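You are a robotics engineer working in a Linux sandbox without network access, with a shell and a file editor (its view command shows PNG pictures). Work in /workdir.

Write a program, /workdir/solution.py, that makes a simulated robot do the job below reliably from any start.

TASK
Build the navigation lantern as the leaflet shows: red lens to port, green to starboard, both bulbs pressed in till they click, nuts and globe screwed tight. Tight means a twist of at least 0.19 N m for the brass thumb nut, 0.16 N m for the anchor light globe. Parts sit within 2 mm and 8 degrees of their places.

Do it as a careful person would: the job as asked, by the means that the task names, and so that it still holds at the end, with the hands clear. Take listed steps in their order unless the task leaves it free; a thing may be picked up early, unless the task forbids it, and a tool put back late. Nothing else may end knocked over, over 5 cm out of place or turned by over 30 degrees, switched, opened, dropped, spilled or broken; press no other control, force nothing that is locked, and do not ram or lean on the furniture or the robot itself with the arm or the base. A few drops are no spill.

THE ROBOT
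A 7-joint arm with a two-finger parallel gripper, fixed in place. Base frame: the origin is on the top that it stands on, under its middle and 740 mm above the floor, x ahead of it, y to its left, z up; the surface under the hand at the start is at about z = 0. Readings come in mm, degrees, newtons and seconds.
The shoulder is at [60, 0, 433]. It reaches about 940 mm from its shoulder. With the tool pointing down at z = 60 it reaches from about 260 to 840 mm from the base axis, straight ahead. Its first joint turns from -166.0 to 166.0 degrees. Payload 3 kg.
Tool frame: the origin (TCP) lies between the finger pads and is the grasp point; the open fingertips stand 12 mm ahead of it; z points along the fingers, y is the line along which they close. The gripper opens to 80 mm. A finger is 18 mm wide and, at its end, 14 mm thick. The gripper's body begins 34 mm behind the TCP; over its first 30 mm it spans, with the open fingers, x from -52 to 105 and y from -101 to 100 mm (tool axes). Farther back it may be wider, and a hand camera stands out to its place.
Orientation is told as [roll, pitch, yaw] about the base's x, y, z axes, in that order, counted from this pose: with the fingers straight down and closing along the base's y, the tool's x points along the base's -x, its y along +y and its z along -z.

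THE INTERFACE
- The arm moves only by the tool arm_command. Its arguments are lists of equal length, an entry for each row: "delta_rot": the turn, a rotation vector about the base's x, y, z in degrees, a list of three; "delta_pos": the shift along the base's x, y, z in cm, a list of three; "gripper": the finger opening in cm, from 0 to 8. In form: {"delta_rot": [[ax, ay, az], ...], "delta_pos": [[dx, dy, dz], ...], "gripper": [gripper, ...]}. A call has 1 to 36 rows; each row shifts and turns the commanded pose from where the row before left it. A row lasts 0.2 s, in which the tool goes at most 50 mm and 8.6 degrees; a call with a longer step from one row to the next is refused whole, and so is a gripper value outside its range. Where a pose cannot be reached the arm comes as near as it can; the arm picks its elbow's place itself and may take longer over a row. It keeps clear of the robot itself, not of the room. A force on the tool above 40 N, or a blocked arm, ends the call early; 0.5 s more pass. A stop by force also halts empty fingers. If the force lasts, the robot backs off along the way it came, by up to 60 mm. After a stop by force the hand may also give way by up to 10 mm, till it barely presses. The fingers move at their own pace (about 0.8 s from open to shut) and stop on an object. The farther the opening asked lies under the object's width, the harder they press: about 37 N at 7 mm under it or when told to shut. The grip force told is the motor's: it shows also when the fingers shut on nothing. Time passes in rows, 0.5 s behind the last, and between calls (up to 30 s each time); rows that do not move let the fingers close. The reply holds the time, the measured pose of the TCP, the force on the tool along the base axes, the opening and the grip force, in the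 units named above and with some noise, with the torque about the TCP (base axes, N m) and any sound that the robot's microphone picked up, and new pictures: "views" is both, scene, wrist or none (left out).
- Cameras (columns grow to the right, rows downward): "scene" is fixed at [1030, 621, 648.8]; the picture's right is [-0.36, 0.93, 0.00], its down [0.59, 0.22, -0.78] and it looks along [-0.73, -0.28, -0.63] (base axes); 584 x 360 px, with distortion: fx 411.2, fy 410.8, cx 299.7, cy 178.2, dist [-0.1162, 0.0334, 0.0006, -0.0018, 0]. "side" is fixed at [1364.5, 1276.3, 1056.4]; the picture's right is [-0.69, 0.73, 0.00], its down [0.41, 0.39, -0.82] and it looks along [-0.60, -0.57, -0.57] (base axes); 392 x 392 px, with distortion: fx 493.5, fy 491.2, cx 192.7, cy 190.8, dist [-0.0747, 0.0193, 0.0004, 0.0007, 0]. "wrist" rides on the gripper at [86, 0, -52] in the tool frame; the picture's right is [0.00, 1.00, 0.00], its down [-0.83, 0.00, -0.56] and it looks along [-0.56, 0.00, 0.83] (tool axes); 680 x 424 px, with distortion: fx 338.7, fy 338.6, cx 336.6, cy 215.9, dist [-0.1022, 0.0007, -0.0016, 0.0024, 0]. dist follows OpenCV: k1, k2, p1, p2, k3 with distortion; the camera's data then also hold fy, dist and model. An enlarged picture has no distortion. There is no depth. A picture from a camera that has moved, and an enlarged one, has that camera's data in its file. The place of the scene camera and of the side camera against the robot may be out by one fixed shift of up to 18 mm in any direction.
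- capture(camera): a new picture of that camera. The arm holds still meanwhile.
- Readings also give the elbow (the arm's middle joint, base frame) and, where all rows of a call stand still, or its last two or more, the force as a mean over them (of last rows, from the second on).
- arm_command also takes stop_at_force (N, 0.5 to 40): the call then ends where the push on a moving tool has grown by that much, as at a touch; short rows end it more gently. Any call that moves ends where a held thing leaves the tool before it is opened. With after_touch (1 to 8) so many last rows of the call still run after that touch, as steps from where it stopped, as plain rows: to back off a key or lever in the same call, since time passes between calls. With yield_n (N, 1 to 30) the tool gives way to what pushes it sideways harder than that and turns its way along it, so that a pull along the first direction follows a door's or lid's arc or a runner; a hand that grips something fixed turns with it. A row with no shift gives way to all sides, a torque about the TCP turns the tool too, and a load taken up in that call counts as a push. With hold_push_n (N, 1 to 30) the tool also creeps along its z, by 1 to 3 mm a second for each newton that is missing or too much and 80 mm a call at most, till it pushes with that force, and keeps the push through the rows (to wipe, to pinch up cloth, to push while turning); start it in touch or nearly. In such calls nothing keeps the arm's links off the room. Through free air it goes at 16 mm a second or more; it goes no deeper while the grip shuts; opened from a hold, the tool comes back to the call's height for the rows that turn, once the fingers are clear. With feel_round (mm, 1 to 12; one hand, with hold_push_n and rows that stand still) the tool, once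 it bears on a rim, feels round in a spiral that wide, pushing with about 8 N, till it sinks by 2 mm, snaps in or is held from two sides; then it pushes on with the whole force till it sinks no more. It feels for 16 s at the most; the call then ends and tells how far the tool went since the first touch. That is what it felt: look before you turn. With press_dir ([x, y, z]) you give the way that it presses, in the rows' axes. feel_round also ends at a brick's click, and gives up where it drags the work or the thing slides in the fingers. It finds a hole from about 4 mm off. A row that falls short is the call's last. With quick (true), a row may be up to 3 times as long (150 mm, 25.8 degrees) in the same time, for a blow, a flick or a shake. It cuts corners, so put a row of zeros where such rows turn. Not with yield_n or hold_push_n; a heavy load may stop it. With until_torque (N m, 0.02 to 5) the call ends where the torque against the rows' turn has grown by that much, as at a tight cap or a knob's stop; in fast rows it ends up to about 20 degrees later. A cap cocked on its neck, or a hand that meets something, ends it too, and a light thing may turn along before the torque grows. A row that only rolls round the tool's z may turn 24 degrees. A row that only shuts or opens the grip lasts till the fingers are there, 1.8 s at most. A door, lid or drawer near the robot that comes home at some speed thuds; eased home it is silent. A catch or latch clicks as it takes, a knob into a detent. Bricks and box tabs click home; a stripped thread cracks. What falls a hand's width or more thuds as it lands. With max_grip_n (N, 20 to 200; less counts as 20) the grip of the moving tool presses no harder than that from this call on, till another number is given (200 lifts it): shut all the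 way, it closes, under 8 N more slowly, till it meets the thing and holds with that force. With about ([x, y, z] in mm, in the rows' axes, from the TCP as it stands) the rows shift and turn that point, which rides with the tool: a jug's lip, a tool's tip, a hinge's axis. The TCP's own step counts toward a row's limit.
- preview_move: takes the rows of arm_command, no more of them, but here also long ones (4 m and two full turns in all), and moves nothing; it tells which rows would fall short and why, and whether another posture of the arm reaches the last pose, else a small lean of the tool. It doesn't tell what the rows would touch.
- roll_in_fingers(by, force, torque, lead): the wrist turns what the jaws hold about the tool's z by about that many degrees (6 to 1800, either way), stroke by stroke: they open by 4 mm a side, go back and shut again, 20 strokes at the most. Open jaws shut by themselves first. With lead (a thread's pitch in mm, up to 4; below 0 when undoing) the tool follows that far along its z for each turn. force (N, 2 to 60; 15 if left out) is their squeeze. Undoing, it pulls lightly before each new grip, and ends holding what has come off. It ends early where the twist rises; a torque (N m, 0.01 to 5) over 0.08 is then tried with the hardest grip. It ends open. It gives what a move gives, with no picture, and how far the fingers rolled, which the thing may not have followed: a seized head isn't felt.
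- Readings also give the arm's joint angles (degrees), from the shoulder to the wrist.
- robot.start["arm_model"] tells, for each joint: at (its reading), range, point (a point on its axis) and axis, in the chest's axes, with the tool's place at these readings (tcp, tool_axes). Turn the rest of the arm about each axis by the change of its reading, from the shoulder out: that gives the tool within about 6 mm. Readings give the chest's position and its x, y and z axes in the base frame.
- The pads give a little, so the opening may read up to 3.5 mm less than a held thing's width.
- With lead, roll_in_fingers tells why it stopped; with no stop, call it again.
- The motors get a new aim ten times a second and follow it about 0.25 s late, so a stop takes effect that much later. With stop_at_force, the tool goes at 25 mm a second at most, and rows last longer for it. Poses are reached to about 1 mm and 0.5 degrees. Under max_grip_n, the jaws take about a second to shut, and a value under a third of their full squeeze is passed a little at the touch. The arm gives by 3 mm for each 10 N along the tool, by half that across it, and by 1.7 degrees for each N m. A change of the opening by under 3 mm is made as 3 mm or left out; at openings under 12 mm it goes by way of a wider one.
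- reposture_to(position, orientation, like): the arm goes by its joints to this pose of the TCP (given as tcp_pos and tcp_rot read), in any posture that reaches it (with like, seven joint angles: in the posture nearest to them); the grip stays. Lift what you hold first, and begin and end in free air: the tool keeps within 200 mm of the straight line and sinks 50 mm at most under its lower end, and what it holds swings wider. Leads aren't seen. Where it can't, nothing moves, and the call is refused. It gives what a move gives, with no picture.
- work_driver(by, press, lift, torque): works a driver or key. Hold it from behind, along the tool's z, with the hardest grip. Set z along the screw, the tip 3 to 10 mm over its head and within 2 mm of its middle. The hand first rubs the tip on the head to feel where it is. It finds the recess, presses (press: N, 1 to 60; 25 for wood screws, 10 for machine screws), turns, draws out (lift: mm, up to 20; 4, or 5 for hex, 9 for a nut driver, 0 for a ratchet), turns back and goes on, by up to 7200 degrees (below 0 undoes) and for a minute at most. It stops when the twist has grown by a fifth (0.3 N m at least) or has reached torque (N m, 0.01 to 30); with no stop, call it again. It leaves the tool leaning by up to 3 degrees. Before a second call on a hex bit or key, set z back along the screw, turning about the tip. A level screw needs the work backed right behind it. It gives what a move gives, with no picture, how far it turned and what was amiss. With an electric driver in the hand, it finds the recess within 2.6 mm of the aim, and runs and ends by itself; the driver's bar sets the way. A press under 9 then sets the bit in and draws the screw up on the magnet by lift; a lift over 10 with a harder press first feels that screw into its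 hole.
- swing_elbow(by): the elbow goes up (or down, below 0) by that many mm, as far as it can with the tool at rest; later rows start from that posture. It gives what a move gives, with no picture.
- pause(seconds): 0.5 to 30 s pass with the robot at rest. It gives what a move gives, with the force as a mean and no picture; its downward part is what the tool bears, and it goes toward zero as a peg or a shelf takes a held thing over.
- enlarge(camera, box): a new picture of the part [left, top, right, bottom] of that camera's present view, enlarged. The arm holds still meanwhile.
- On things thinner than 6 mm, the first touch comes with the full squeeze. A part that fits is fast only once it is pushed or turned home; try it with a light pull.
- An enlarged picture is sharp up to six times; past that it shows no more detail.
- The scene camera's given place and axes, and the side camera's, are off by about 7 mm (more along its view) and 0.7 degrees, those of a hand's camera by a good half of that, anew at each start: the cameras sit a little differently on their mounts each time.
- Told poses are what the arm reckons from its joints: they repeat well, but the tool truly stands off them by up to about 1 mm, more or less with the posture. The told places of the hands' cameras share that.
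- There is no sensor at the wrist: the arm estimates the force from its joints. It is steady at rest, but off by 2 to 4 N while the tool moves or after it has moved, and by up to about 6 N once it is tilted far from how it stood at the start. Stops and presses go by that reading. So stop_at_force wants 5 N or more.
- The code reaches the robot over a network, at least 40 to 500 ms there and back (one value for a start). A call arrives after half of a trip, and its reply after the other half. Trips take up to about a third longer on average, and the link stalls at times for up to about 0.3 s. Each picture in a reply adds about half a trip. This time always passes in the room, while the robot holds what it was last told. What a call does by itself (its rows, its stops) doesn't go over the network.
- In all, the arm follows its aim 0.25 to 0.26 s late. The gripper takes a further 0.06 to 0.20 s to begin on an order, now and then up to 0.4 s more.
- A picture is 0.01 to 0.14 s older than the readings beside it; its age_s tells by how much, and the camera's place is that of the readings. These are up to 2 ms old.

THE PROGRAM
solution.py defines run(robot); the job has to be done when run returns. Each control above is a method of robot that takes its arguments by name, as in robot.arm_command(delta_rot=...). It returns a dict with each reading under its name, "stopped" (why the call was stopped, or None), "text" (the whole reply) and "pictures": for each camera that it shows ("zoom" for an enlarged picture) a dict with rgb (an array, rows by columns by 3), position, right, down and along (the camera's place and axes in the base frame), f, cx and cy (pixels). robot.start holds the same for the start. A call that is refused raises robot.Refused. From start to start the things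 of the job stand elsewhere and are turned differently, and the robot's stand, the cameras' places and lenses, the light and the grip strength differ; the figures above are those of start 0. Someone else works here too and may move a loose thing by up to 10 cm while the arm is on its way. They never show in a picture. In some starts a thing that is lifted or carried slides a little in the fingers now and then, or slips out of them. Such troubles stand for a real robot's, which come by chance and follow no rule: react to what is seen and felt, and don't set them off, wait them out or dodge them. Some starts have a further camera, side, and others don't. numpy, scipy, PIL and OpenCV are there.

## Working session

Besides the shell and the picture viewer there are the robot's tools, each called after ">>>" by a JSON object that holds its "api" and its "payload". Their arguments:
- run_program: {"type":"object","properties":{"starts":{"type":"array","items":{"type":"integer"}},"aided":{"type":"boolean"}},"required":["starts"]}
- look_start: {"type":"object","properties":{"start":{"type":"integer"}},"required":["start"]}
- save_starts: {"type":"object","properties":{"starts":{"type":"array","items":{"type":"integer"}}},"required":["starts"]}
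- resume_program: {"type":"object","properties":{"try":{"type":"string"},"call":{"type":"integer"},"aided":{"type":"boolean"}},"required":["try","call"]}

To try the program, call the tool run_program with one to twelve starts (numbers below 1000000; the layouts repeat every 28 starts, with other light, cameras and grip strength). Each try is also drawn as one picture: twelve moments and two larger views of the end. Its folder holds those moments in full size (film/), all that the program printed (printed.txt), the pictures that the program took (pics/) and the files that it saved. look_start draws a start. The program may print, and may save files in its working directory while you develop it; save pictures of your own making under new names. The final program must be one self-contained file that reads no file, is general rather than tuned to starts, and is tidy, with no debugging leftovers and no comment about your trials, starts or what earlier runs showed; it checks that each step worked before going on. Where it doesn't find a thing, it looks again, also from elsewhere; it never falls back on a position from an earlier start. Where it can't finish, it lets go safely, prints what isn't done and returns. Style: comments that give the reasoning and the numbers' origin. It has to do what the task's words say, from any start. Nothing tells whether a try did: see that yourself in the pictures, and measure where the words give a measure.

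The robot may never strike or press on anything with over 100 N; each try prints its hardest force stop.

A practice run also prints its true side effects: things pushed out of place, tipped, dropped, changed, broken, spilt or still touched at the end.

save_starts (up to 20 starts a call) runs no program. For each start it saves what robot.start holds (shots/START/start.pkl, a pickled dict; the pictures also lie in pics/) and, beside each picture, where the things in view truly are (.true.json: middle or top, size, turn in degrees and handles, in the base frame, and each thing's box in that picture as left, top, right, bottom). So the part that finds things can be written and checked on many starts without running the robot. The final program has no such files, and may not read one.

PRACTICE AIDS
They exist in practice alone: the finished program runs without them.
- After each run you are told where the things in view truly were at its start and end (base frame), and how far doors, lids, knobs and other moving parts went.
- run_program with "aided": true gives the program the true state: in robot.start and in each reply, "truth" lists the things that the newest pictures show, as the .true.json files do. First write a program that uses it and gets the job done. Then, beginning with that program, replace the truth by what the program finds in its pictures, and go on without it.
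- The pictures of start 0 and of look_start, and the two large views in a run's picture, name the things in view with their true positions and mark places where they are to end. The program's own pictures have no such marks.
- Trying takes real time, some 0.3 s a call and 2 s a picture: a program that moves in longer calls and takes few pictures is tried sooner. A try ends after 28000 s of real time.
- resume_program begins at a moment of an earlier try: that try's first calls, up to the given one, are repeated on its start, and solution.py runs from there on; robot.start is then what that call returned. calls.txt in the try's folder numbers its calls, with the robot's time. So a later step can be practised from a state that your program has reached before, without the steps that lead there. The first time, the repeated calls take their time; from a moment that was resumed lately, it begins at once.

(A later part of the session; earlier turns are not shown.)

View /workdir/tmp/m2.png

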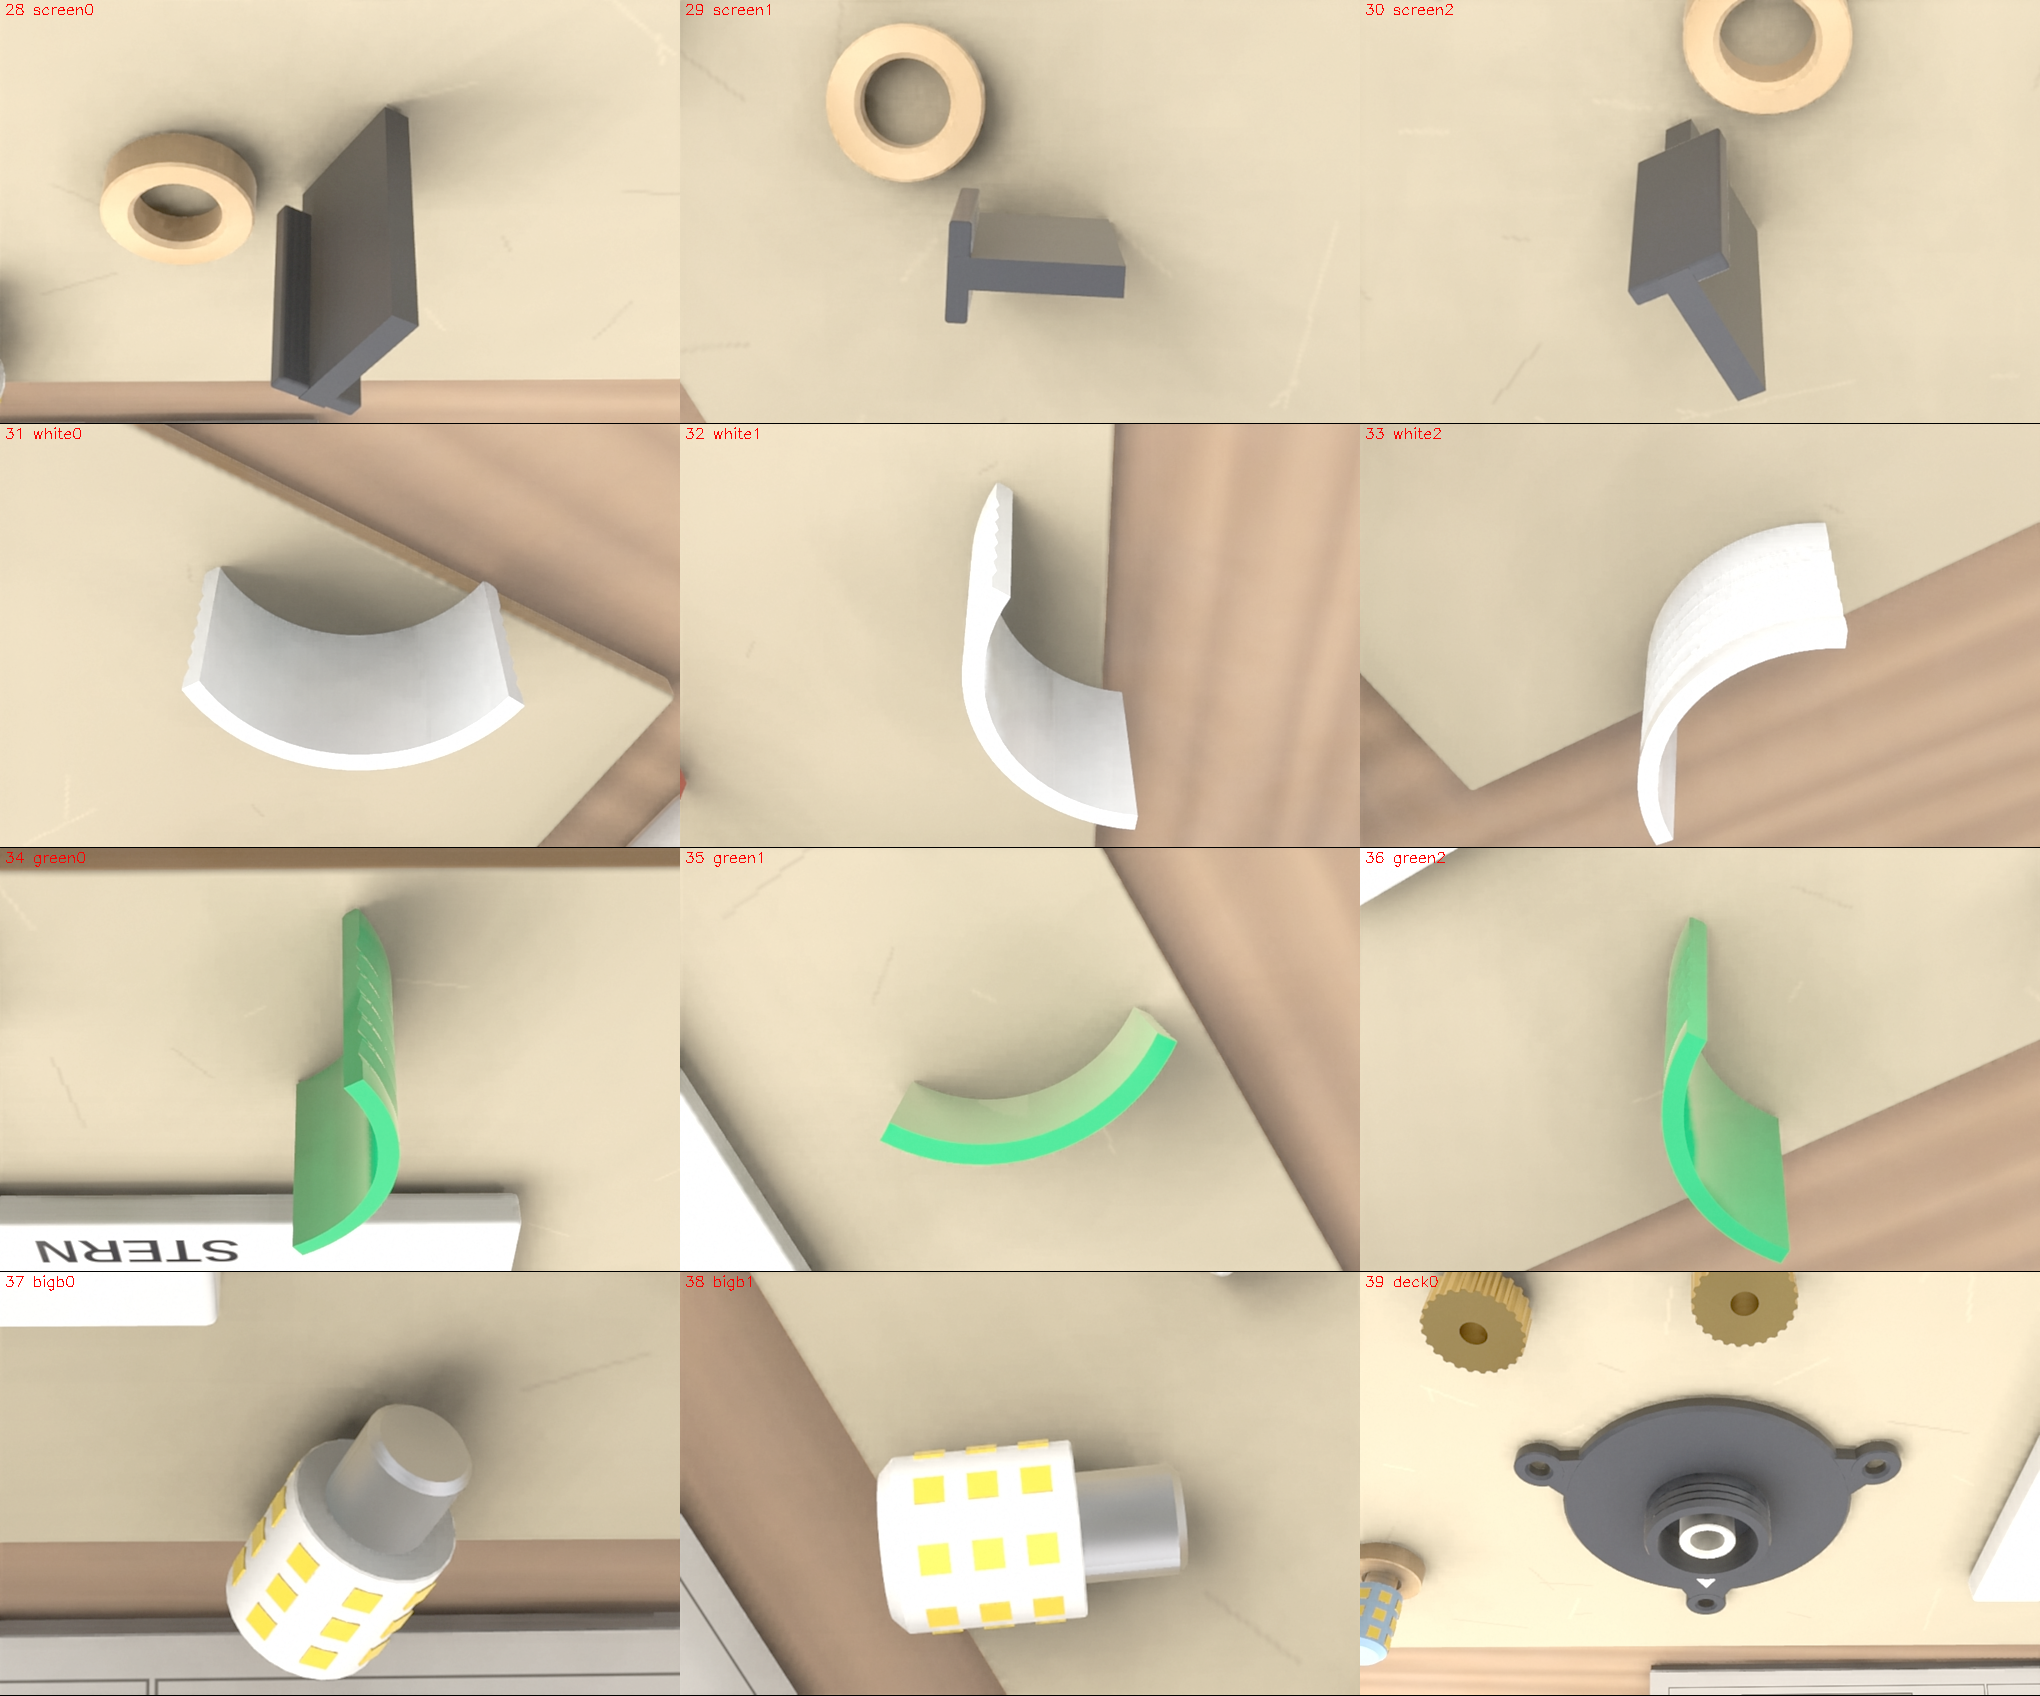

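View /workdir/tmp/m.png

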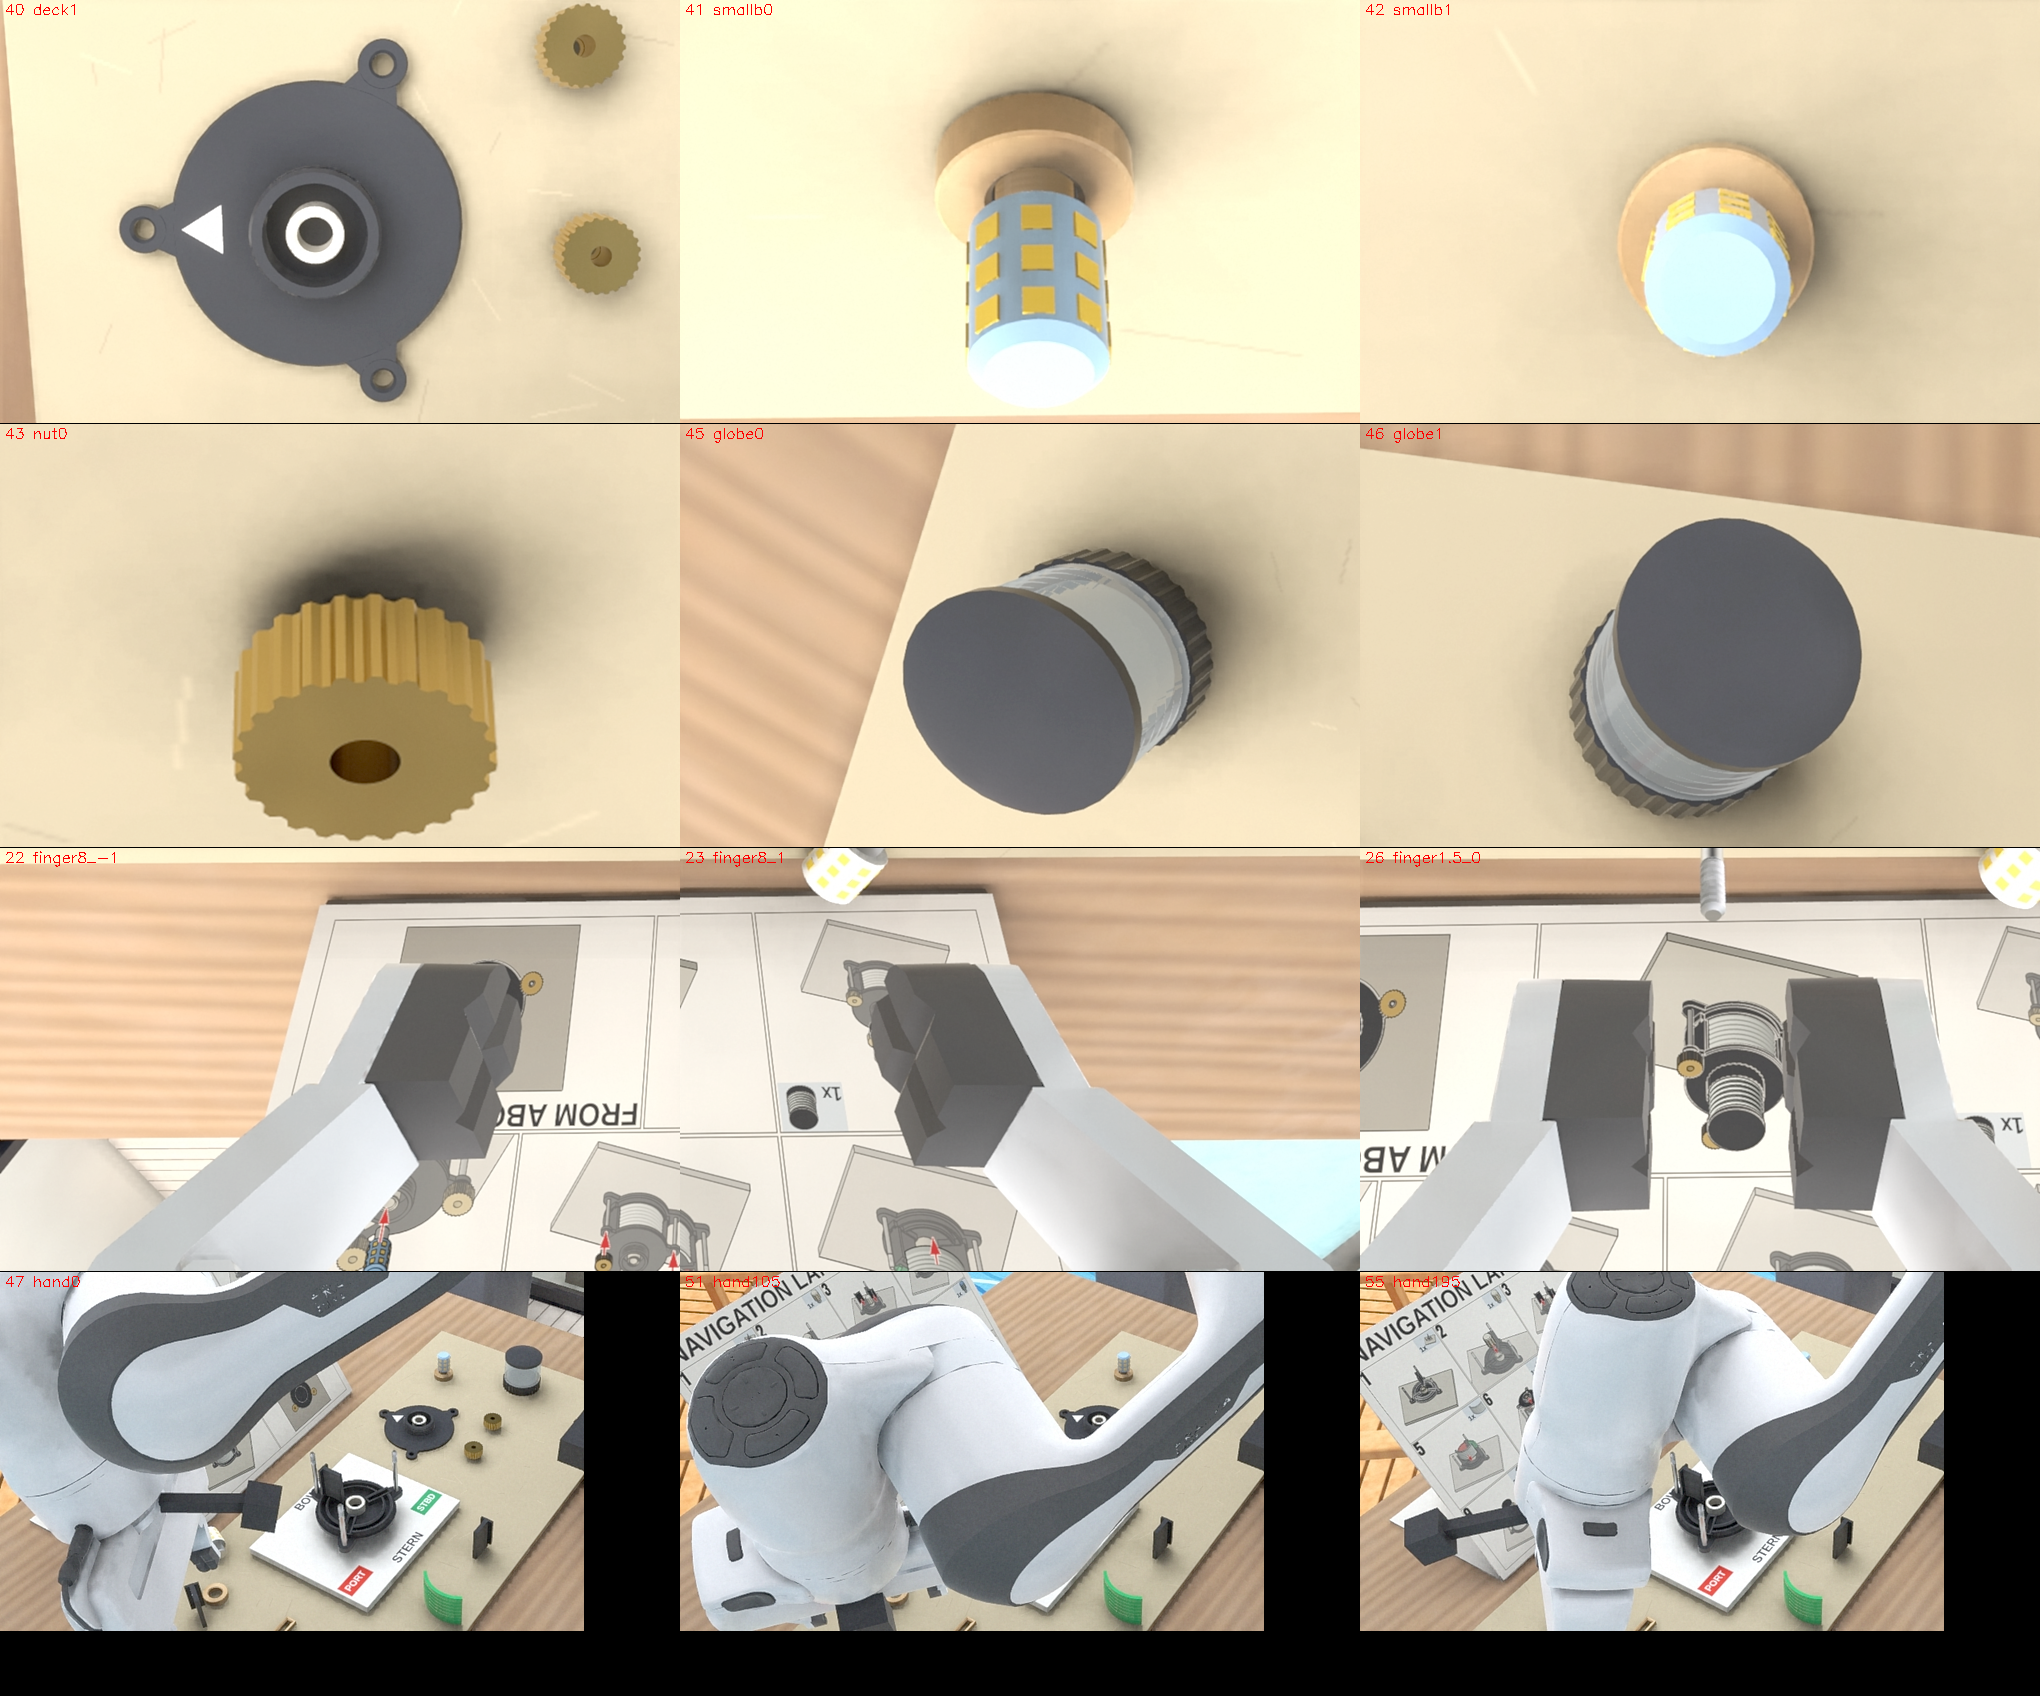

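```bash
mkdir -p /workdir/src; cd /workdir; cat > src/10_geom.py <<'E'
import cv2
import numpy as np
from scipy.spatial.transform import Rotation

# ---------------------------------------------------------------------------------------------
# Poses (4 x 4, millimetres) and shapes
# ---------------------------------------------------------------------------------------------

X, Y, Z = np.eye(3)
FINGERS_DOWN = np.diag([-1.0, 1.0, -1.0])


def unit(v):
    v = np.asarray(v, float)
    return v / np.maximum(np.linalg.norm(v, axis=-1, keepdims=True), 1e-12)


def turn(axis, degrees=1.0):
    return Rotation.from_rotvec(np.radians(np.asarray(axis, float) * degrees)).as_matrix()


def rotvec(R):
    return np.degrees(Rotation.from_matrix(R[:3, :3]).as_rotvec())


def pose(p=(0, 0, 0), R=None):
    T = np.eye(4)
    T[:3, 3] = p
    if R is not None:
        T[:3, :3] = R
    return T


def inv(T):
    return pose(-T[:3, :3].T @ T[:3, 3], T[:3, :3].T)


def carry(T, points):
    return np.asarray(points, float) @ T[:3, :3].T + T[:3, 3]


def shifted(T, by):
    return pose(T[:3, 3] + by, T[:3, :3])


def twist(v):
    """A small motion: three shifts in mm, then three turns in degrees."""
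    return pose(v[:3], turn(v[3:]))


def untwist(T):
    return np.r_[T[:3, 3], rotvec(T)]


def angle(a, b):
    return np.degrees(np.arccos(np.clip(np.dot(unit(a), unit(b)), -1, 1)))


def heading(v):
    return np.degrees(np.arctan2(v[1], v[0]))


def wrap(degrees):
    return (degrees + 180) % 360 - 180


def prism(outline, z0, z1):
    """The faces of an upright prism on a convex, anticlockwise outline."""
    low = [(x, y, z0) for x, y in outline]
    high = [(x, y, z1) for x, y in outline]
    sides = [[low[i - 1], low[i], high[i], high[i - 1]] for i in range(len(low))]
    return [np.array(f, float) for f in sides + [high, low[::-1]]]


def block(x0, x1, y0, y1, z0, z1):
    return prism([(x0, y0), (x1, y0), (x1, y1), (x0, y1)], z0, z1)


def lathe(profile, span=360.0, n=32):
    """The faces made by turning a closed, anticlockwise (radius, height) profile about z."""
    a = np.radians(np.linspace(-span / 2, span / 2, n + 1))
    rings = [np.c_[r * np.cos(a), r * np.sin(a), np.full(n + 1, z)] for r, z in profile]
    faces = []
    for k in range(len(profile)):
        u, v = rings[k - 1], rings[k]
        if profile[k - 1][0] == 0 and profile[k][0] == 0:
            continue
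        if profile[k - 1][0] == 0:
            faces.append(v[:0:-1])
        elif profile[k][0] == 0:
            faces.append(u[:-1])
        else:
            faces += [np.array([u[i], u[i + 1], v[i + 1], v[i]]) for i in range(n)]
    if span < 360:
        faces += [np.array([r[0] for r in rings]), np.array([r[-1] for r in rings[::-1]])]
    return faces


def moved(faces, T):
    return [carry(T, f) for f in faces]


class Shape:
    """A solid of convex faces, with the edges that a camera could see of it."""

    def __init__(self, faces):
        self.faces = faces
        self.normals = unit([np.cross(f, np.roll(f, -1, 0)).sum(0) for f in faces])
        self.triangles = np.array([f[[0, i, i + 1]] for f in faces for i in range(1, len(f) - 1)])
        self.corners = np.unique(np.round(np.vstack(faces), 4), axis=0)
        self.middle = (self.corners.min(0) + self.corners.max(0)) / 2
        self.radius = np.linalg.norm(self.corners - self.middle, axis=1).max()
        waiting, edges = {}, []
        for k, f in enumerate(faces):
            keys = [tuple(np.round(p, 3) + 0.0) for p in f]
            for i in range(len(f)):
                other = waiting.pop((keys[i], keys[i - 1]), None)
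                if other is None:
                    waiting[keys[i - 1], keys[i]] = k
                else:
                    edges.append((f[i - 1], f[i], self.normals[k], self.normals[other]))
        self.start, self.end, self.left, self.right = np.array(edges).transpose(1, 0, 2)
        self.crease = (self.left * self.right).sum(1) < np.cos(np.radians(40))
E
cat > tmp/foot1.py <<'E'
import pickle,sys
exec(open('/workdir/src/10_geom.py').read())
from scipy.optimize import least_squares
log=pickle.load(open('/workdir/runs/005_start2/log.pkl','rb'))
def cam(p): 
    R=np.c_[p['right'],p['down'],p['along']]; u,_,vt=np.linalg.svd(R); return pose(p['position'],u@vt)
def proj(p,C,Xw):
    q=carry(inv(C),Xw); return np.c_[p['f']*q[:,0]/q[:,2]+p['cx'],p['f']*q[:,1]/q[:,2]+p['cy']]
def prof(img,uv,n,L):
    s=np.arange(-L,L+.01,0.5); P=uv[:,None]+s[None,:,None]*n[:,None]
    pr=cv2.remap(img,P[...,0].astype(np.float32),P[...,1].astype(np.float32),cv2.INTER_LINEAR,borderMode=cv2.BORDER_REPLICATE)
    g=np.linalg.norm(pr[:,2:]-pr[:,:-2],axis=2); return s[1:-1],g
if __name__=='__main__':
    # top-down rectified image of the plate for reading off label positions
    p=log[3][1]; C=cam(p)
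    gx,gy=np.meshgrid(np.arange(-100,100,.25),np.arange(-115,115,.25),indexing='ij')
    outs=[]
    for i in (3,16):
        p=log[i][1]; C=cam(p)
        uv=proj(p,C,np.c_[gx.ravel()+320,gy.ravel()+395,np.full(gx.size,17)]).astype(np.float32).reshape(*gx.shape,2)
        im=cv2.remap(p['rgb'],uv[...,0],uv[...,1],cv2.INTER_LINEAR)
        outs.append(im)
    cv2.imwrite('/workdir/tmp/m.png',np.hstack(outs)[...,::-1])
E
python3 tmp/foot1.py
```

```text
(no output)
```

View /workdir/tmp/m.png

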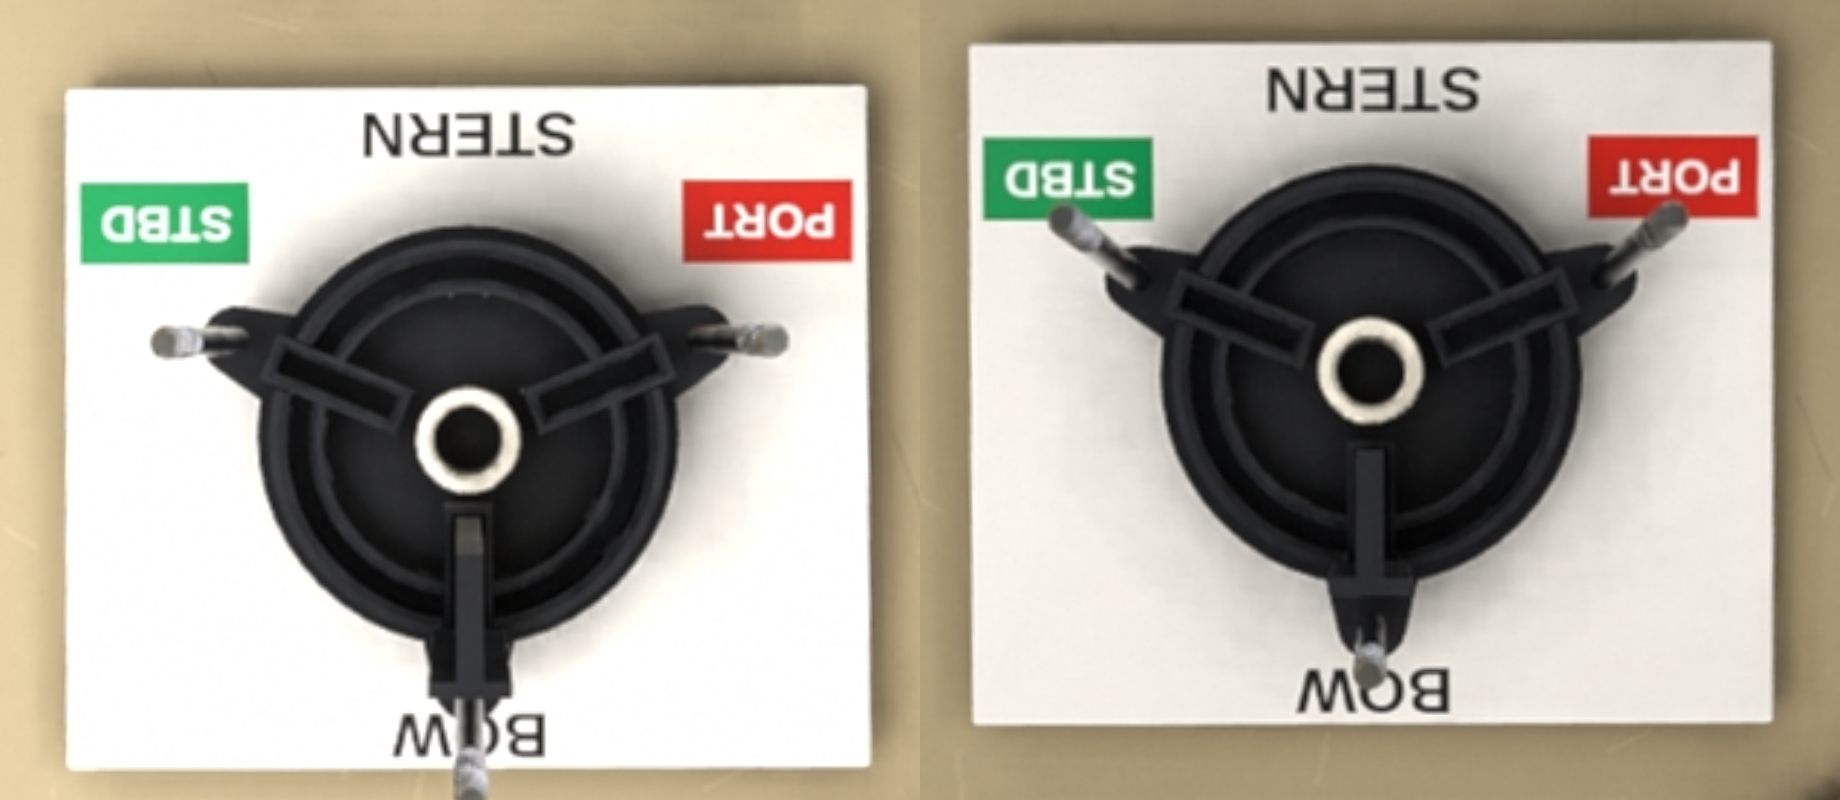

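```bash
cd /workdir; cat > src/20_fit.py <<'E'


# ---------------------------------------------------------------------------------------------
# Fitting shapes to the edges in pictures
# ---------------------------------------------------------------------------------------------

class View:
    """A picture, and the pose of the camera that took it."""

    def __init__(self, picture, tool=None, width=80.0):
        self.rgb = np.ascontiguousarray(picture["rgb"][..., :3])
        self.size = np.array(self.rgb.shape[1::-1])
        self.f = np.array([picture["f"], picture.get("fy", picture["f"])])
        self.centre = np.array([picture["cx"], picture["cy"]])
        self.dist = np.array(picture.get("dist", np.zeros(5)), float)
        axes = np.c_[picture["right"], picture["down"], picture["along"]]
        self.told = pose(picture["position"], Rotation.from_matrix(axes).as_matrix())
        self.camera = self.told
        self.tool, self.width = tool, width
        self.smooth = cv2.GaussianBlur(self.rgb.astype(np.float32), (0, 0), 0.7)

    def pixels(self, q):
        """Where points in the camera's frame fall in the picture (OpenCV's lens model)."""
        x, y = (q[..., i] / np.maximum(q[..., 2], 1.0) for i in (0, 1))
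        if self.dist.any():
            k1, k2, p1, p2, k3 = self.dist[:5]
            r2 = np.minimum(x * x + y * y, 2.5)
            k = 1 + r2 * (k1 + r2 * (k2 + r2 * k3))
            x, y = (x * k + 2 * p1 * x * y + p2 * (r2 + 2 * x * x),
                    y * k + 2 * p2 * x * y + p1 * (r2 + 2 * y * y))
        return np.stack([x, y], -1) * self.f + self.centre

    def project(self, points):
        return self.pixels(carry(inv(self.camera), points))

    def within(self, uv, border=0.0):
        return ((uv >= border) & (uv <= self.size - 1 - border)).all(-1)

    def rays(self, uv):
        K = np.array([[self.f[0], 0, self.centre[0]], [0, self.f[1], self.centre[1]], [0, 0, 1]])
        xy = cv2.undistortPoints(np.asarray(uv, float).reshape(-1, 1, 2), K, self.dist)[:, 0]
        return np.c_[xy, np.ones(len(xy))] @ self.camera[:3, :3].T

    def on_level(self, uv, z):
        """The points at height z that these pixels show."""
        d, eye = self.rays(uv), self.camera[:3, 3]
        return eye + d * ((z - eye[2]) / np.minimum(d[:, 2], -1e-3))[:, None]

    def sample(self, uv, image=None):
        uv = np.asarray(uv, np.float32)
        return cv2.remap(self.smooth if image is None else image, uv[..., 0], uv[..., 1],
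                         cv2.INTER_LINEAR, borderMode=cv2.BORDER_REPLICATE)

    def mask(self, shape, T):
        """The pixels that a shape at pose T covers."""
        out = np.zeros(self.rgb.shape[:2], np.uint8)
        q = carry(inv(self.camera) @ T, shape.triangles)
        q = q[(q[..., 2] > 10).all(1)]
        for corners in np.round(np.clip(self.pixels(q), -4e3, 4e3) * 8).astype(np.int32):
            cv2.fillConvexPoly(out, corners, 1, shift=3)
        return out


def covered(points, triangles, gap=0.6):
    """Which points (camera frame) have a triangle more than gap mm in front of them."""
    a, b, c = triangles.transpose(1, 0, 2)
    n = np.cross(b - a, c - a)
    level = (n * a).sum(1)
    a, b, c, n, level = (v[level < 0] for v in (a, b, c, n, level))
    d = unit(points)
    hit = (d @ np.cross(a, b).T <= 0) & (d @ np.cross(b, c).T <= 0) & (d @ np.cross(c, a).T <= 0)
    reach = level / np.minimum(d @ n.T, -1e-9)
    return (hit & (reach < np.linalg.norm(points, axis=1)[:, None] - gap)).any(1)


def visible_edges(view, shape, T, blockers=(), count=260):
    """Points along the edges in sight of a shape at pose T in the camera's frame.

    Gives them in the shape's frame, with the edge's direction and whether it is the outline.
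    """
    eye = inv(T)[:3, 3]
    left = ((eye - shape.start) * shape.left).sum(1) > 0
    right = ((eye - shape.start) * shape.right).sum(1) > 0
    rim = left != right
    k = np.flatnonzero(rim | (left & right & shape.crease))
    start, run = shape.start[k], shape.end[k] - shape.start[k]
    length = np.linalg.norm(np.cross(run, unit(start - eye)), axis=1)
    ends = np.cumsum(length)
    at = (np.arange(2 * count) + 0.5) / (2 * count) * ends[-1]
    j = np.searchsorted(ends, at)
    points = start[j] + run[j] * (1 - (ends[j] - at) / length[j])[:, None]
    along = unit(run[j]) * np.where(left[k[j]], 1, -1)[:, None]
    q = carry(T, points)
    keep = view.within(view.pixels(q), 4) & (q[:, 2] > 20)
    own = carry(T, shape.triangles)
    keep[keep] = ~covered(q[keep], own)
    for other, U in blockers:
        keep[keep] = ~covered(q[keep], carry(U, other.triangles), 0.0)
    points, along, q, rim = points[keep], along[keep], q[keep], rim[k[j]][keep]
    outward = unit(np.cross(q, along @ T[:3, :3].T))
    rim[rim] = ~covered((q + 0.3 * outward)[rim], own, -1e4)
    return points, along, rim


def edge_candidates(view, uv, normal, reach, keep=4):
    """The strongest colour steps within reach pixels across an edge: offsets and strengths."""
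    s = np.arange(-np.ceil(reach) - 2, np.ceil(reach) + 2.1, 0.5)
    line = uv[:, None] + s[None, :, None] * normal[:, None]
    side = 1.5 * normal[:, None, ::-1] * (1, -1)
    colour = (view.sample(line - side) + view.sample(line) + view.sample(line + side)) / 3
    colour = np.sqrt(colour + 12.0) * 22
    step = np.linalg.norm(colour[:, 4:] - colour[:, :-4], axis=2)
    before, here, after = step[:, :-2], step[:, 1:-1], step[:, 2:]
    peak = np.where((here > before) & (here >= after) & view.within(line[:, 3:-3], 1), here, 0)
    offset = s[3:-3] + 0.25 * (before - after) / np.minimum(before - 2 * here + after, -1e-6)
    best = np.argsort(-peak, axis=1)[:, :keep]
    return np.take_along_axis(offset, best, 1), np.take_along_axis(peak, best, 1)


class Sighting:
    """One shape in one view; place(x) is its pose in the camera's frame for the unknowns x."""

    def __init__(self, view, shape, place, blockers=(), inner=0.4, count=260):
        self.view, self.shape, self.place = view, shape, place
        self.blockers, self.inner, self.count = blockers, inner, count
        self.support = self.seen = 0.0

    def match(self, x, reach):
        view, T = self.view, self.place(x)
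        self.points, along, self.rim = visible_edges(view, self.shape, T, self.blockers, self.count)
        if self.inner == 0:
            self.points, along, self.rim = (v[self.rim] for v in (self.points, along, self.rim))
        self.seen = len(self.points)
        if self.seen:
            self.uv = view.pixels(carry(T, self.points))
            ahead = view.pixels(carry(T, self.points + 0.05 * along)) - self.uv
            self.normal = unit(ahead)[:, ::-1] * (-1, 1)
            self.scale = view.f[0] / np.median(carry(T, self.points)[:, 2])
            self.offsets, steps = edge_candidates(view, self.uv, self.normal,
                                                  max(3.0, reach * self.scale))
            # Soft shadows and grain give steps under about 5; a real edge gives 15 and more.
            self.worth = steps ** 3 / (steps ** 3 + 11.0 ** 3) * (0.7 + 0.3 * np.tanh(steps / 60))

    def moved_by(self, x):
        return ((self.view.pixels(carry(self.place(x), self.points)) - self.uv) * self.normal).sum(1)

    def equations(self, x, blur):
        """Weighted rows that pull each edge point toward the steps near it."""
        here = self.moved_by(x)
        sigma = max(0.8, blur * self.scale)
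        miss = self.offsets - here[:, None]
        weight = self.worth * np.exp(-0.5 * (miss / sigma) ** 2)
        best = weight.argmax(1)[:, None]
        miss, weight = (np.take_along_axis(v, best, 1)[:, 0] for v in (miss, weight))
        near = np.abs(self.offsets - here[:, None]) < max(1.5, 0.45 * self.scale)
        backed = (self.worth * near).max(1) > 0.3
        self.support = backed[self.rim].mean() if self.rim.any() else backed.mean()
        # Neighbouring points err together, so a whole outline counts as about 60 readings.
        weight = weight * np.where(self.rim, 1.0, self.inner) * 60 / self.count
        J = np.array([self.moved_by(x + 0.01 * e) - here for e in np.eye(len(x))]).T / 0.01
        w = np.sqrt(weight) / max(0.4, 0.5 * sigma)
        return J * w[:, None], miss * w


def settle(sightings, spread, reach=3.0, x=None, prior=None):
    """Finds the unknowns x that lay the shapes' edges on those of the pictures.

    spread is how far each unknown may be from zero, reach how far (mm) the edges may be off at
    first. The search narrows step by step. prior(x) gives further misses, in standard deviations.
    """
    spread = np.asarray(spread, float)
    x = np.zeros(len(spread)) if x is None else np.array(x, float)
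    blur = reach / 2
    while True:
        for s in sightings:
            s.match(x, 2.5 * blur)
        for _ in range(3):
            rows = [s.equations(x, blur) for s in sightings if s.seen]
            rows.append((np.diag(1 / spread), -x / spread))
            if prior is not None:
                here = prior(x)
                J = np.array([prior(x + 0.01 * e) - here for e in np.eye(len(x))]).T / 0.01
                rows.append((J, -here))
            J, miss = np.vstack([r[0] for r in rows]), np.concatenate([r[1] for r in rows])
            x = x + np.linalg.lstsq(J, miss, rcond=None)[0]
        if blur < 0.16:
            return x
        blur *= 0.6
E
cat > tmp/dev.py <<'E'
import pickle,sys,glob,time
for f in sorted(glob.glob('/workdir/src/[0-8]*.py')): exec(compile(open(f).read(),f,'exec'))
np.set_printoptions(precision=2,suppress=True,linewidth=170)
def overlay(view,items,gam=0.6,up=1):
    im=(255*(view.rgb/255.)**gam).astype(np.uint8)[...,::-1].copy()
    if up>1: im=cv2.resize(im,None,fx=up,fy=up,interpolation=cv2.INTER_CUBIC)
    for shape,Tc in items:
        try: P,al,rim=visible_edges(view,shape,Tc,count=500)
        except Exception as e: print(e); continue
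        uv=(view.pixels(carry(Tc,P))+.5)*up-.5
        for (u,v),r in zip(uv,rim): im[min(int(round(v)),im.shape[0]-1),min(int(round(u)),im.shape[1]-1)]=(0,0,255) if r else (255,255,0)
    return im
def montage(ims,n,out='/workdir/tmp/m.png',labels=None,size=(680,424)):
    cs=[]
    for i,im in enumerate(ims):
        s=min(size[0]/im.shape[1],size[1]/im.shape[0])
        if abs(s-1)>.01: im=cv2.resize(im,(int(im.shape[1]*s),int(im.shape[0]*s)),interpolation=cv2.INTER_AREA if s<1 else cv2.INTER_CUBIC)
        c=np.zeros((size[1],size[0],3),np.uint8); c[:im.shape[0],:im.shape[1]]=im[:size[1],:size[0]]
        if labels: cv2.putText(c,str(labels[i]),(4,14),0,0.45,(255,0,255),1)
        cs.append(c)
    while len(cs)%n: cs.append(np.zeros_like(cs[0]))
    cv2.imwrite(out,np.vstack([np.hstack(cs[i:i+n]) for i in range(0,len(cs),n)]))
E
cat > tmp/foot2.py <<'E'
exec(open('/workdir/tmp/dev.py').read())
log=pickle.load(open('/workdir/runs/005_start2/log.pkl','rb'))
plate=Shape(block(-85,85,-100,100,16.9,17)); labels=Shape(block(-61,-41,54.5,96.5,17,17.01)+block(-61,-41,-96.5,-54.5,17,17.01))
body=Shape(lathe([(0,17),(48,17),(48,40),(0,40)]))
F=pose([320,395,0])
idx=[i for i,l in enumerate(log) if l[0].startswith('footw')]
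V={i:View(log[i][1]) for i in range(len(log))}
S=[]
for i in idx:
    for sh in (plate,labels):
        S.append(Sighting(V[i],sh,lambda x,i=i: inv(V[i].told@twist(x[:6]))@F@twist(x[6:12]),[(body,inv(V[i].told)@F)]))
t=time.time()
x=settle(S,[5,5,5,.6,.6,.6,1,1,1,.05,.05,.2],reach=12); print(x,time.time()-t,[round(s.support,2) for s in S])
cams={}
for i in idx:
    S=[Sighting(V[i],sh,lambda y,i=i: twist(y)@inv(V[i].told@twist(x[:6]))@F@twist(x[6:12]),[(body,inv(V[i].told)@F)]) for sh in (plate,labels)]
    y=settle(S,[1,1,1,.1,.1,.1],reach=1.5); T=S[0].place(y); print(i,y,[round(s.support,2) for s in S], 'foot seen at',untwist(inv(F)@V[i].told@twist(x[:6])@T))
    cams[i]=T
pickle.dump((x,cams),open('/workdir/tmp/cal005.pkl','wb'))
montage([overlay(V[i],[(plate,cams[i]),(labels,cams[i])],1) for i in idx[:4]],2)
E
python3 tmp/foot2.py
```

```text
[-1.1  -3.67 -2.97  0.31 -0.14  0.31  1.16 -0.34  3.53  0.04  0.01 -0.13] 1.0705773830413818 [np.float64(0.98), np.float64(1.0), np.float64(1.0), np.float64(1.0), np.float64(0.96), np.float64(1.0), np.float64(0.96), np.float64(1.0), np.float64(0.99), np.float64(0.94), np.float64(1.0), np.float64(0.88), np.float64(1.0), np.float64(0.95), np.float64(1.0), np.float64(1.0), np.float64(0.83), np.float64(1.0)]
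0 [ 0.08 -0.1   0.21 -0.03 -0.03 -0.01] [np.float64(0.98), np.float64(1.0)] foot seen at [ 1.3  -0.43  3.37  0.01 -0.01 -0.14]
3 [ 0.06 -1.04  0.2  -0.2   0.01 -0.04] [np.float64(1.0), np.float64(1.0)] foot seen at [ 1.19 -0.21  3.34  0.05 -0.19 -0.09]
6 [-0.11 -0.41  0.49 -0.09 -0.01  0.02] [np.float64(0.95), np.float64(1.0)] foot seen at [ 1.65 -0.48  3.3   0.05 -0.08 -0.15]
9 [-0.15  0.31 -0.71  0.08 -0.01  0.03] [np.float64(0.97), np.float64(0.91)] foot seen at [ 1.09 -0.89  4.07 -0.03  0.06 -0.17]
11 [ 0.88  0.61 -0.85  0.14 -0.13  0.03] [np.float64(1.0), np.float64(0.87)] foot seen at [ 1.25 -0.95  4.21 -0.03 -0.13 -0.23]
14 [-0.02 -0.1  -0.23 -0.01  0.02  0.  ] [np.float64(1.0), np.float64(0.88)] foot seen at [ 1.32 -0.42  3.7   0.03  0.02 -0.12]
16 [ 0.58  0.84  0.09  0.17 -0.1  -0.03] [np.float64(1.0), np.float64(0.94)] foot seen at [ 1.2  -0.41  3.43  0.14 -0.16 -0.11]
18 [ 1.36 -0.29  0.22 -0.09 -0.25 -0.04] [np.float64(1.0), np.float64(1.0)] foot seen at [ 1.2  -0.12  3.33 -0.   -0.25 -0.11]
20 [ 0.26  0.6  -0.73  0.23 -0.03 -0.  ] [np.float64(0.96), np.float64(0.91)] foot seen at [ 0.58  0.4   3.85  0.19  0.2  -0.15]
```

```bash
cd /workdir; cat > tmp/foot3.py <<'E'
exec(open('/workdir/tmp/dev.py').read())
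log=pickle.load(open('/workdir/runs/005_start2/log.pkl','rb'))
x,cams=pickle.load(open('/workdir/tmp/cal005.pkl','rb'))
V={};T={}
for i in range(22):
    if log[i][0].startswith('footw'): cur=cams[i]@pose([0,0,-4])
    else: V[i]=View(log[i][1]); T[i]=cur
G={}
for i,v in V.items():
    c=np.sqrt(v.smooth.mean(2)+4); gx=cv2.Sobel(c,cv2.CV_32F,1,0); gy=cv2.Sobel(c,cv2.CV_32F,0,1)
    G[i]=np.dstack([gx,gy])
def energy(P,Tn):
    # P: (...,n,3), Tn: tangents
    tot=0
    for i,v in V.items():
        uv=v.pixels(carry(T[i],P)); d=unit(v.pixels(carry(T[i],P+.05*Tn))-uv)
        g=v.sample(uv.reshape(-1,P.shape[-2],2),G[i]).reshape(uv.shape)
        e=np.abs(g[...,0]*d[...,1]-g[...,1]*d[...,0])*v.within(uv,2)
        tot=tot+np.minimum(e,1.2).mean(-1)
    return tot
def show(E,ext,name):
    E=np.clip((E-np.percentile(E,5))/(E.max()-np.percentile(E,5)),0,1)
    im=cv2.applyColorMap((E[::-1]*255).astype(np.uint8),cv2.COLORMAP_INFERNO); im=cv2.resize(im,None,fx=3,fy=3)
    s=3/0.25
    for r in np.arange(np.ceil(ext[0]/5)*5,ext[1],5): cv2.putText(im,'%d'%r,(int((r-ext[0])*s)-6,im.shape[0]-3),0,.35,(255,255,255)); cv2.line(im,(int((r-ext[0])*s)+1,0),(int((r-ext[0])*s)+1,8),(255,255,255))
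    for z in np.arange(np.ceil(ext[2]/5)*5,ext[3],5): cv2.putText(im,'%d'%z,(2,im.shape[0]-int((z-ext[2])*s)+2),0,.35,(255,255,255))
    return im
def peaks(E,a,b,n=16):
    m=(E==cv2.dilate(E.astype(np.float32),np.ones((7,5)))) if E.dtype==np.float32 else None
    k=np.argwhere(m); k=k[np.argsort(-E[m])][:n]
    print([(float(a[j]),float(b[i]),round(float(E[i,j]),1)) for i,j in k])
rs=np.arange(4,52,.25); zs=np.arange(18,60,.25); a=np.radians(np.arange(0,360,5))
E=np.array([energy(np.stack([rs[:,None]*np.cos(a),rs[:,None]*np.sin(a),np.full((len(rs),len(a)),z)],-1),np.stack([-np.sin(a),np.cos(a),0*a],-1)) for z in zs],np.float32)
peaks(E,rs,zs); im1=show(E,(4,52,18,60),'')
ts=np.arange(-10,10,.25); u=np.arange(18,42,1.5)
E=0
for A in (112.5,-112.5):
    R=turn(Z,A)
    E=E+np.array([energy(np.stack([u+0*ts[:,None],ts[:,None]+0*u,np.full((len(ts),len(u)),z)],-1)@R.T,R[:,0]) for z in zs],np.float32)
peaks(E,ts,zs); im2=show(E,(-10,10,18,60),'')
u=np.arange(-2.5,2.6,.5); E=0
for A in (112.5,-112.5):
    R=turn(Z,A)
    E=E+np.array([energy(np.stack([rs[:,None]+0*u,0*rs[:,None]+u,np.full((len(rs),len(u)),z)],-1)@R.T,R[:,1]) for z in zs],np.float32)
peaks(E,rs,zs); im3=show(E,(4,52,18,60),'')
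cv2.imwrite('/workdir/tmp/m.png',np.hstack([im1,im2,im3]))
# triangulate by-hand points
def tri(obs):
    A=0;b=0
    for i,uv in obs:
        v=V[i]; v.camera=inv(T[i]); d=unit(v.rays([uv])[0]); M=np.eye(3)-np.outer(d,d); A=A+M; b=b+M@v.camera[:3,3]
    return np.linalg.solve(A,b)
p=tri([(1,(127,318)),(4,(126,590-424)),(7,(826-680,819-424)),(17,(1249-680,1616-1272))]); print('stbd stud',p,np.hypot(*p[:2]),heading(p))
p=tri([(1,(574,317)),(4,(575,588-424)),(7,(1234-680,818-424)),(17,(809-680,1620-1272))]); print('port stud',p,np.hypot(*p[:2]),heading(p))
p=tri([(12,(139,1143-848)),(15,(350,1465-1272)),(17,(1027-680,1283-1272))]); print('bow stud',p)
p=tri([(1,(349,261)),(4,(350,661-424)),(7,(1029-680,702-424)),(12,(348,1109-848)),(17,(1028-680,1508-1272))]); print('socket',p)
E
python3 tmp/foot3.py
```

```text
[(11.0, 57.5, 13.5), (7.5, 57.0, 13.3), (8.75, 58.25, 12.1), (10.75, 45.5, 11.6), (9.75, 44.25, 11.6), (11.5, 46.75, 11.6), (11.5, 52.0, 11.4), (8.0, 47.25, 11.3), (40.5, 51.5, 11.0), (48.0, 45.75, 11.0), (7.75, 52.5, 10.7), (35.5, 51.25, 10.7), (32.0, 52.75, 10.6), (44.0, 52.75, 10.3), (41.75, 53.25, 10.1), (8.0, 41.25, 9.8)]
[(-2.75, 51.5, 28.4), (2.5, 52.0, 27.7), (-5.75, 52.75, 27.2), (-3.0, 54.5, 26.8), (5.25, 53.0, 26.7), (-4.0, 52.75, 26.5), (3.25, 50.0, 25.3), (4.0, 53.75, 23.7), (-4.0, 55.75, 23.4), (-4.5, 43.5, 22.8), (-4.25, 40.5, 22.7), (-4.5, 38.5, 22.7), (-2.25, 47.0, 22.6), (-5.0, 46.0, 22.6), (2.75, 54.5, 22.5), (3.75, 52.75, 22.4)]
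[(18.0, 51.75, 28.4), (11.0, 57.5, 28.0), (15.0, 52.75, 27.4), (7.5, 57.0, 27.2), (11.5, 52.25, 26.4), (11.5, 48.0, 25.4), (11.75, 54.0, 25.3), (45.5, 51.5, 25.1), (11.0, 46.0, 25.0), (10.0, 44.25, 24.3), (16.75, 53.75, 24.0), (7.75, 47.25, 23.8), (15.25, 50.25, 22.9), (8.0, 54.0, 22.1), (48.0, 51.75, 21.8), (16.0, 49.0, 21.7)]
stbd stud [-21.65 -52.69 106.66] 56.96418980214336 -112.33669778255171
port stud [-21.54  53.35 106.55] 57.53681462824417 111.98459519849985
bow stud [ 57.1   -0.14 107.37]
socket [ 0.08  0.21 56.37]
```

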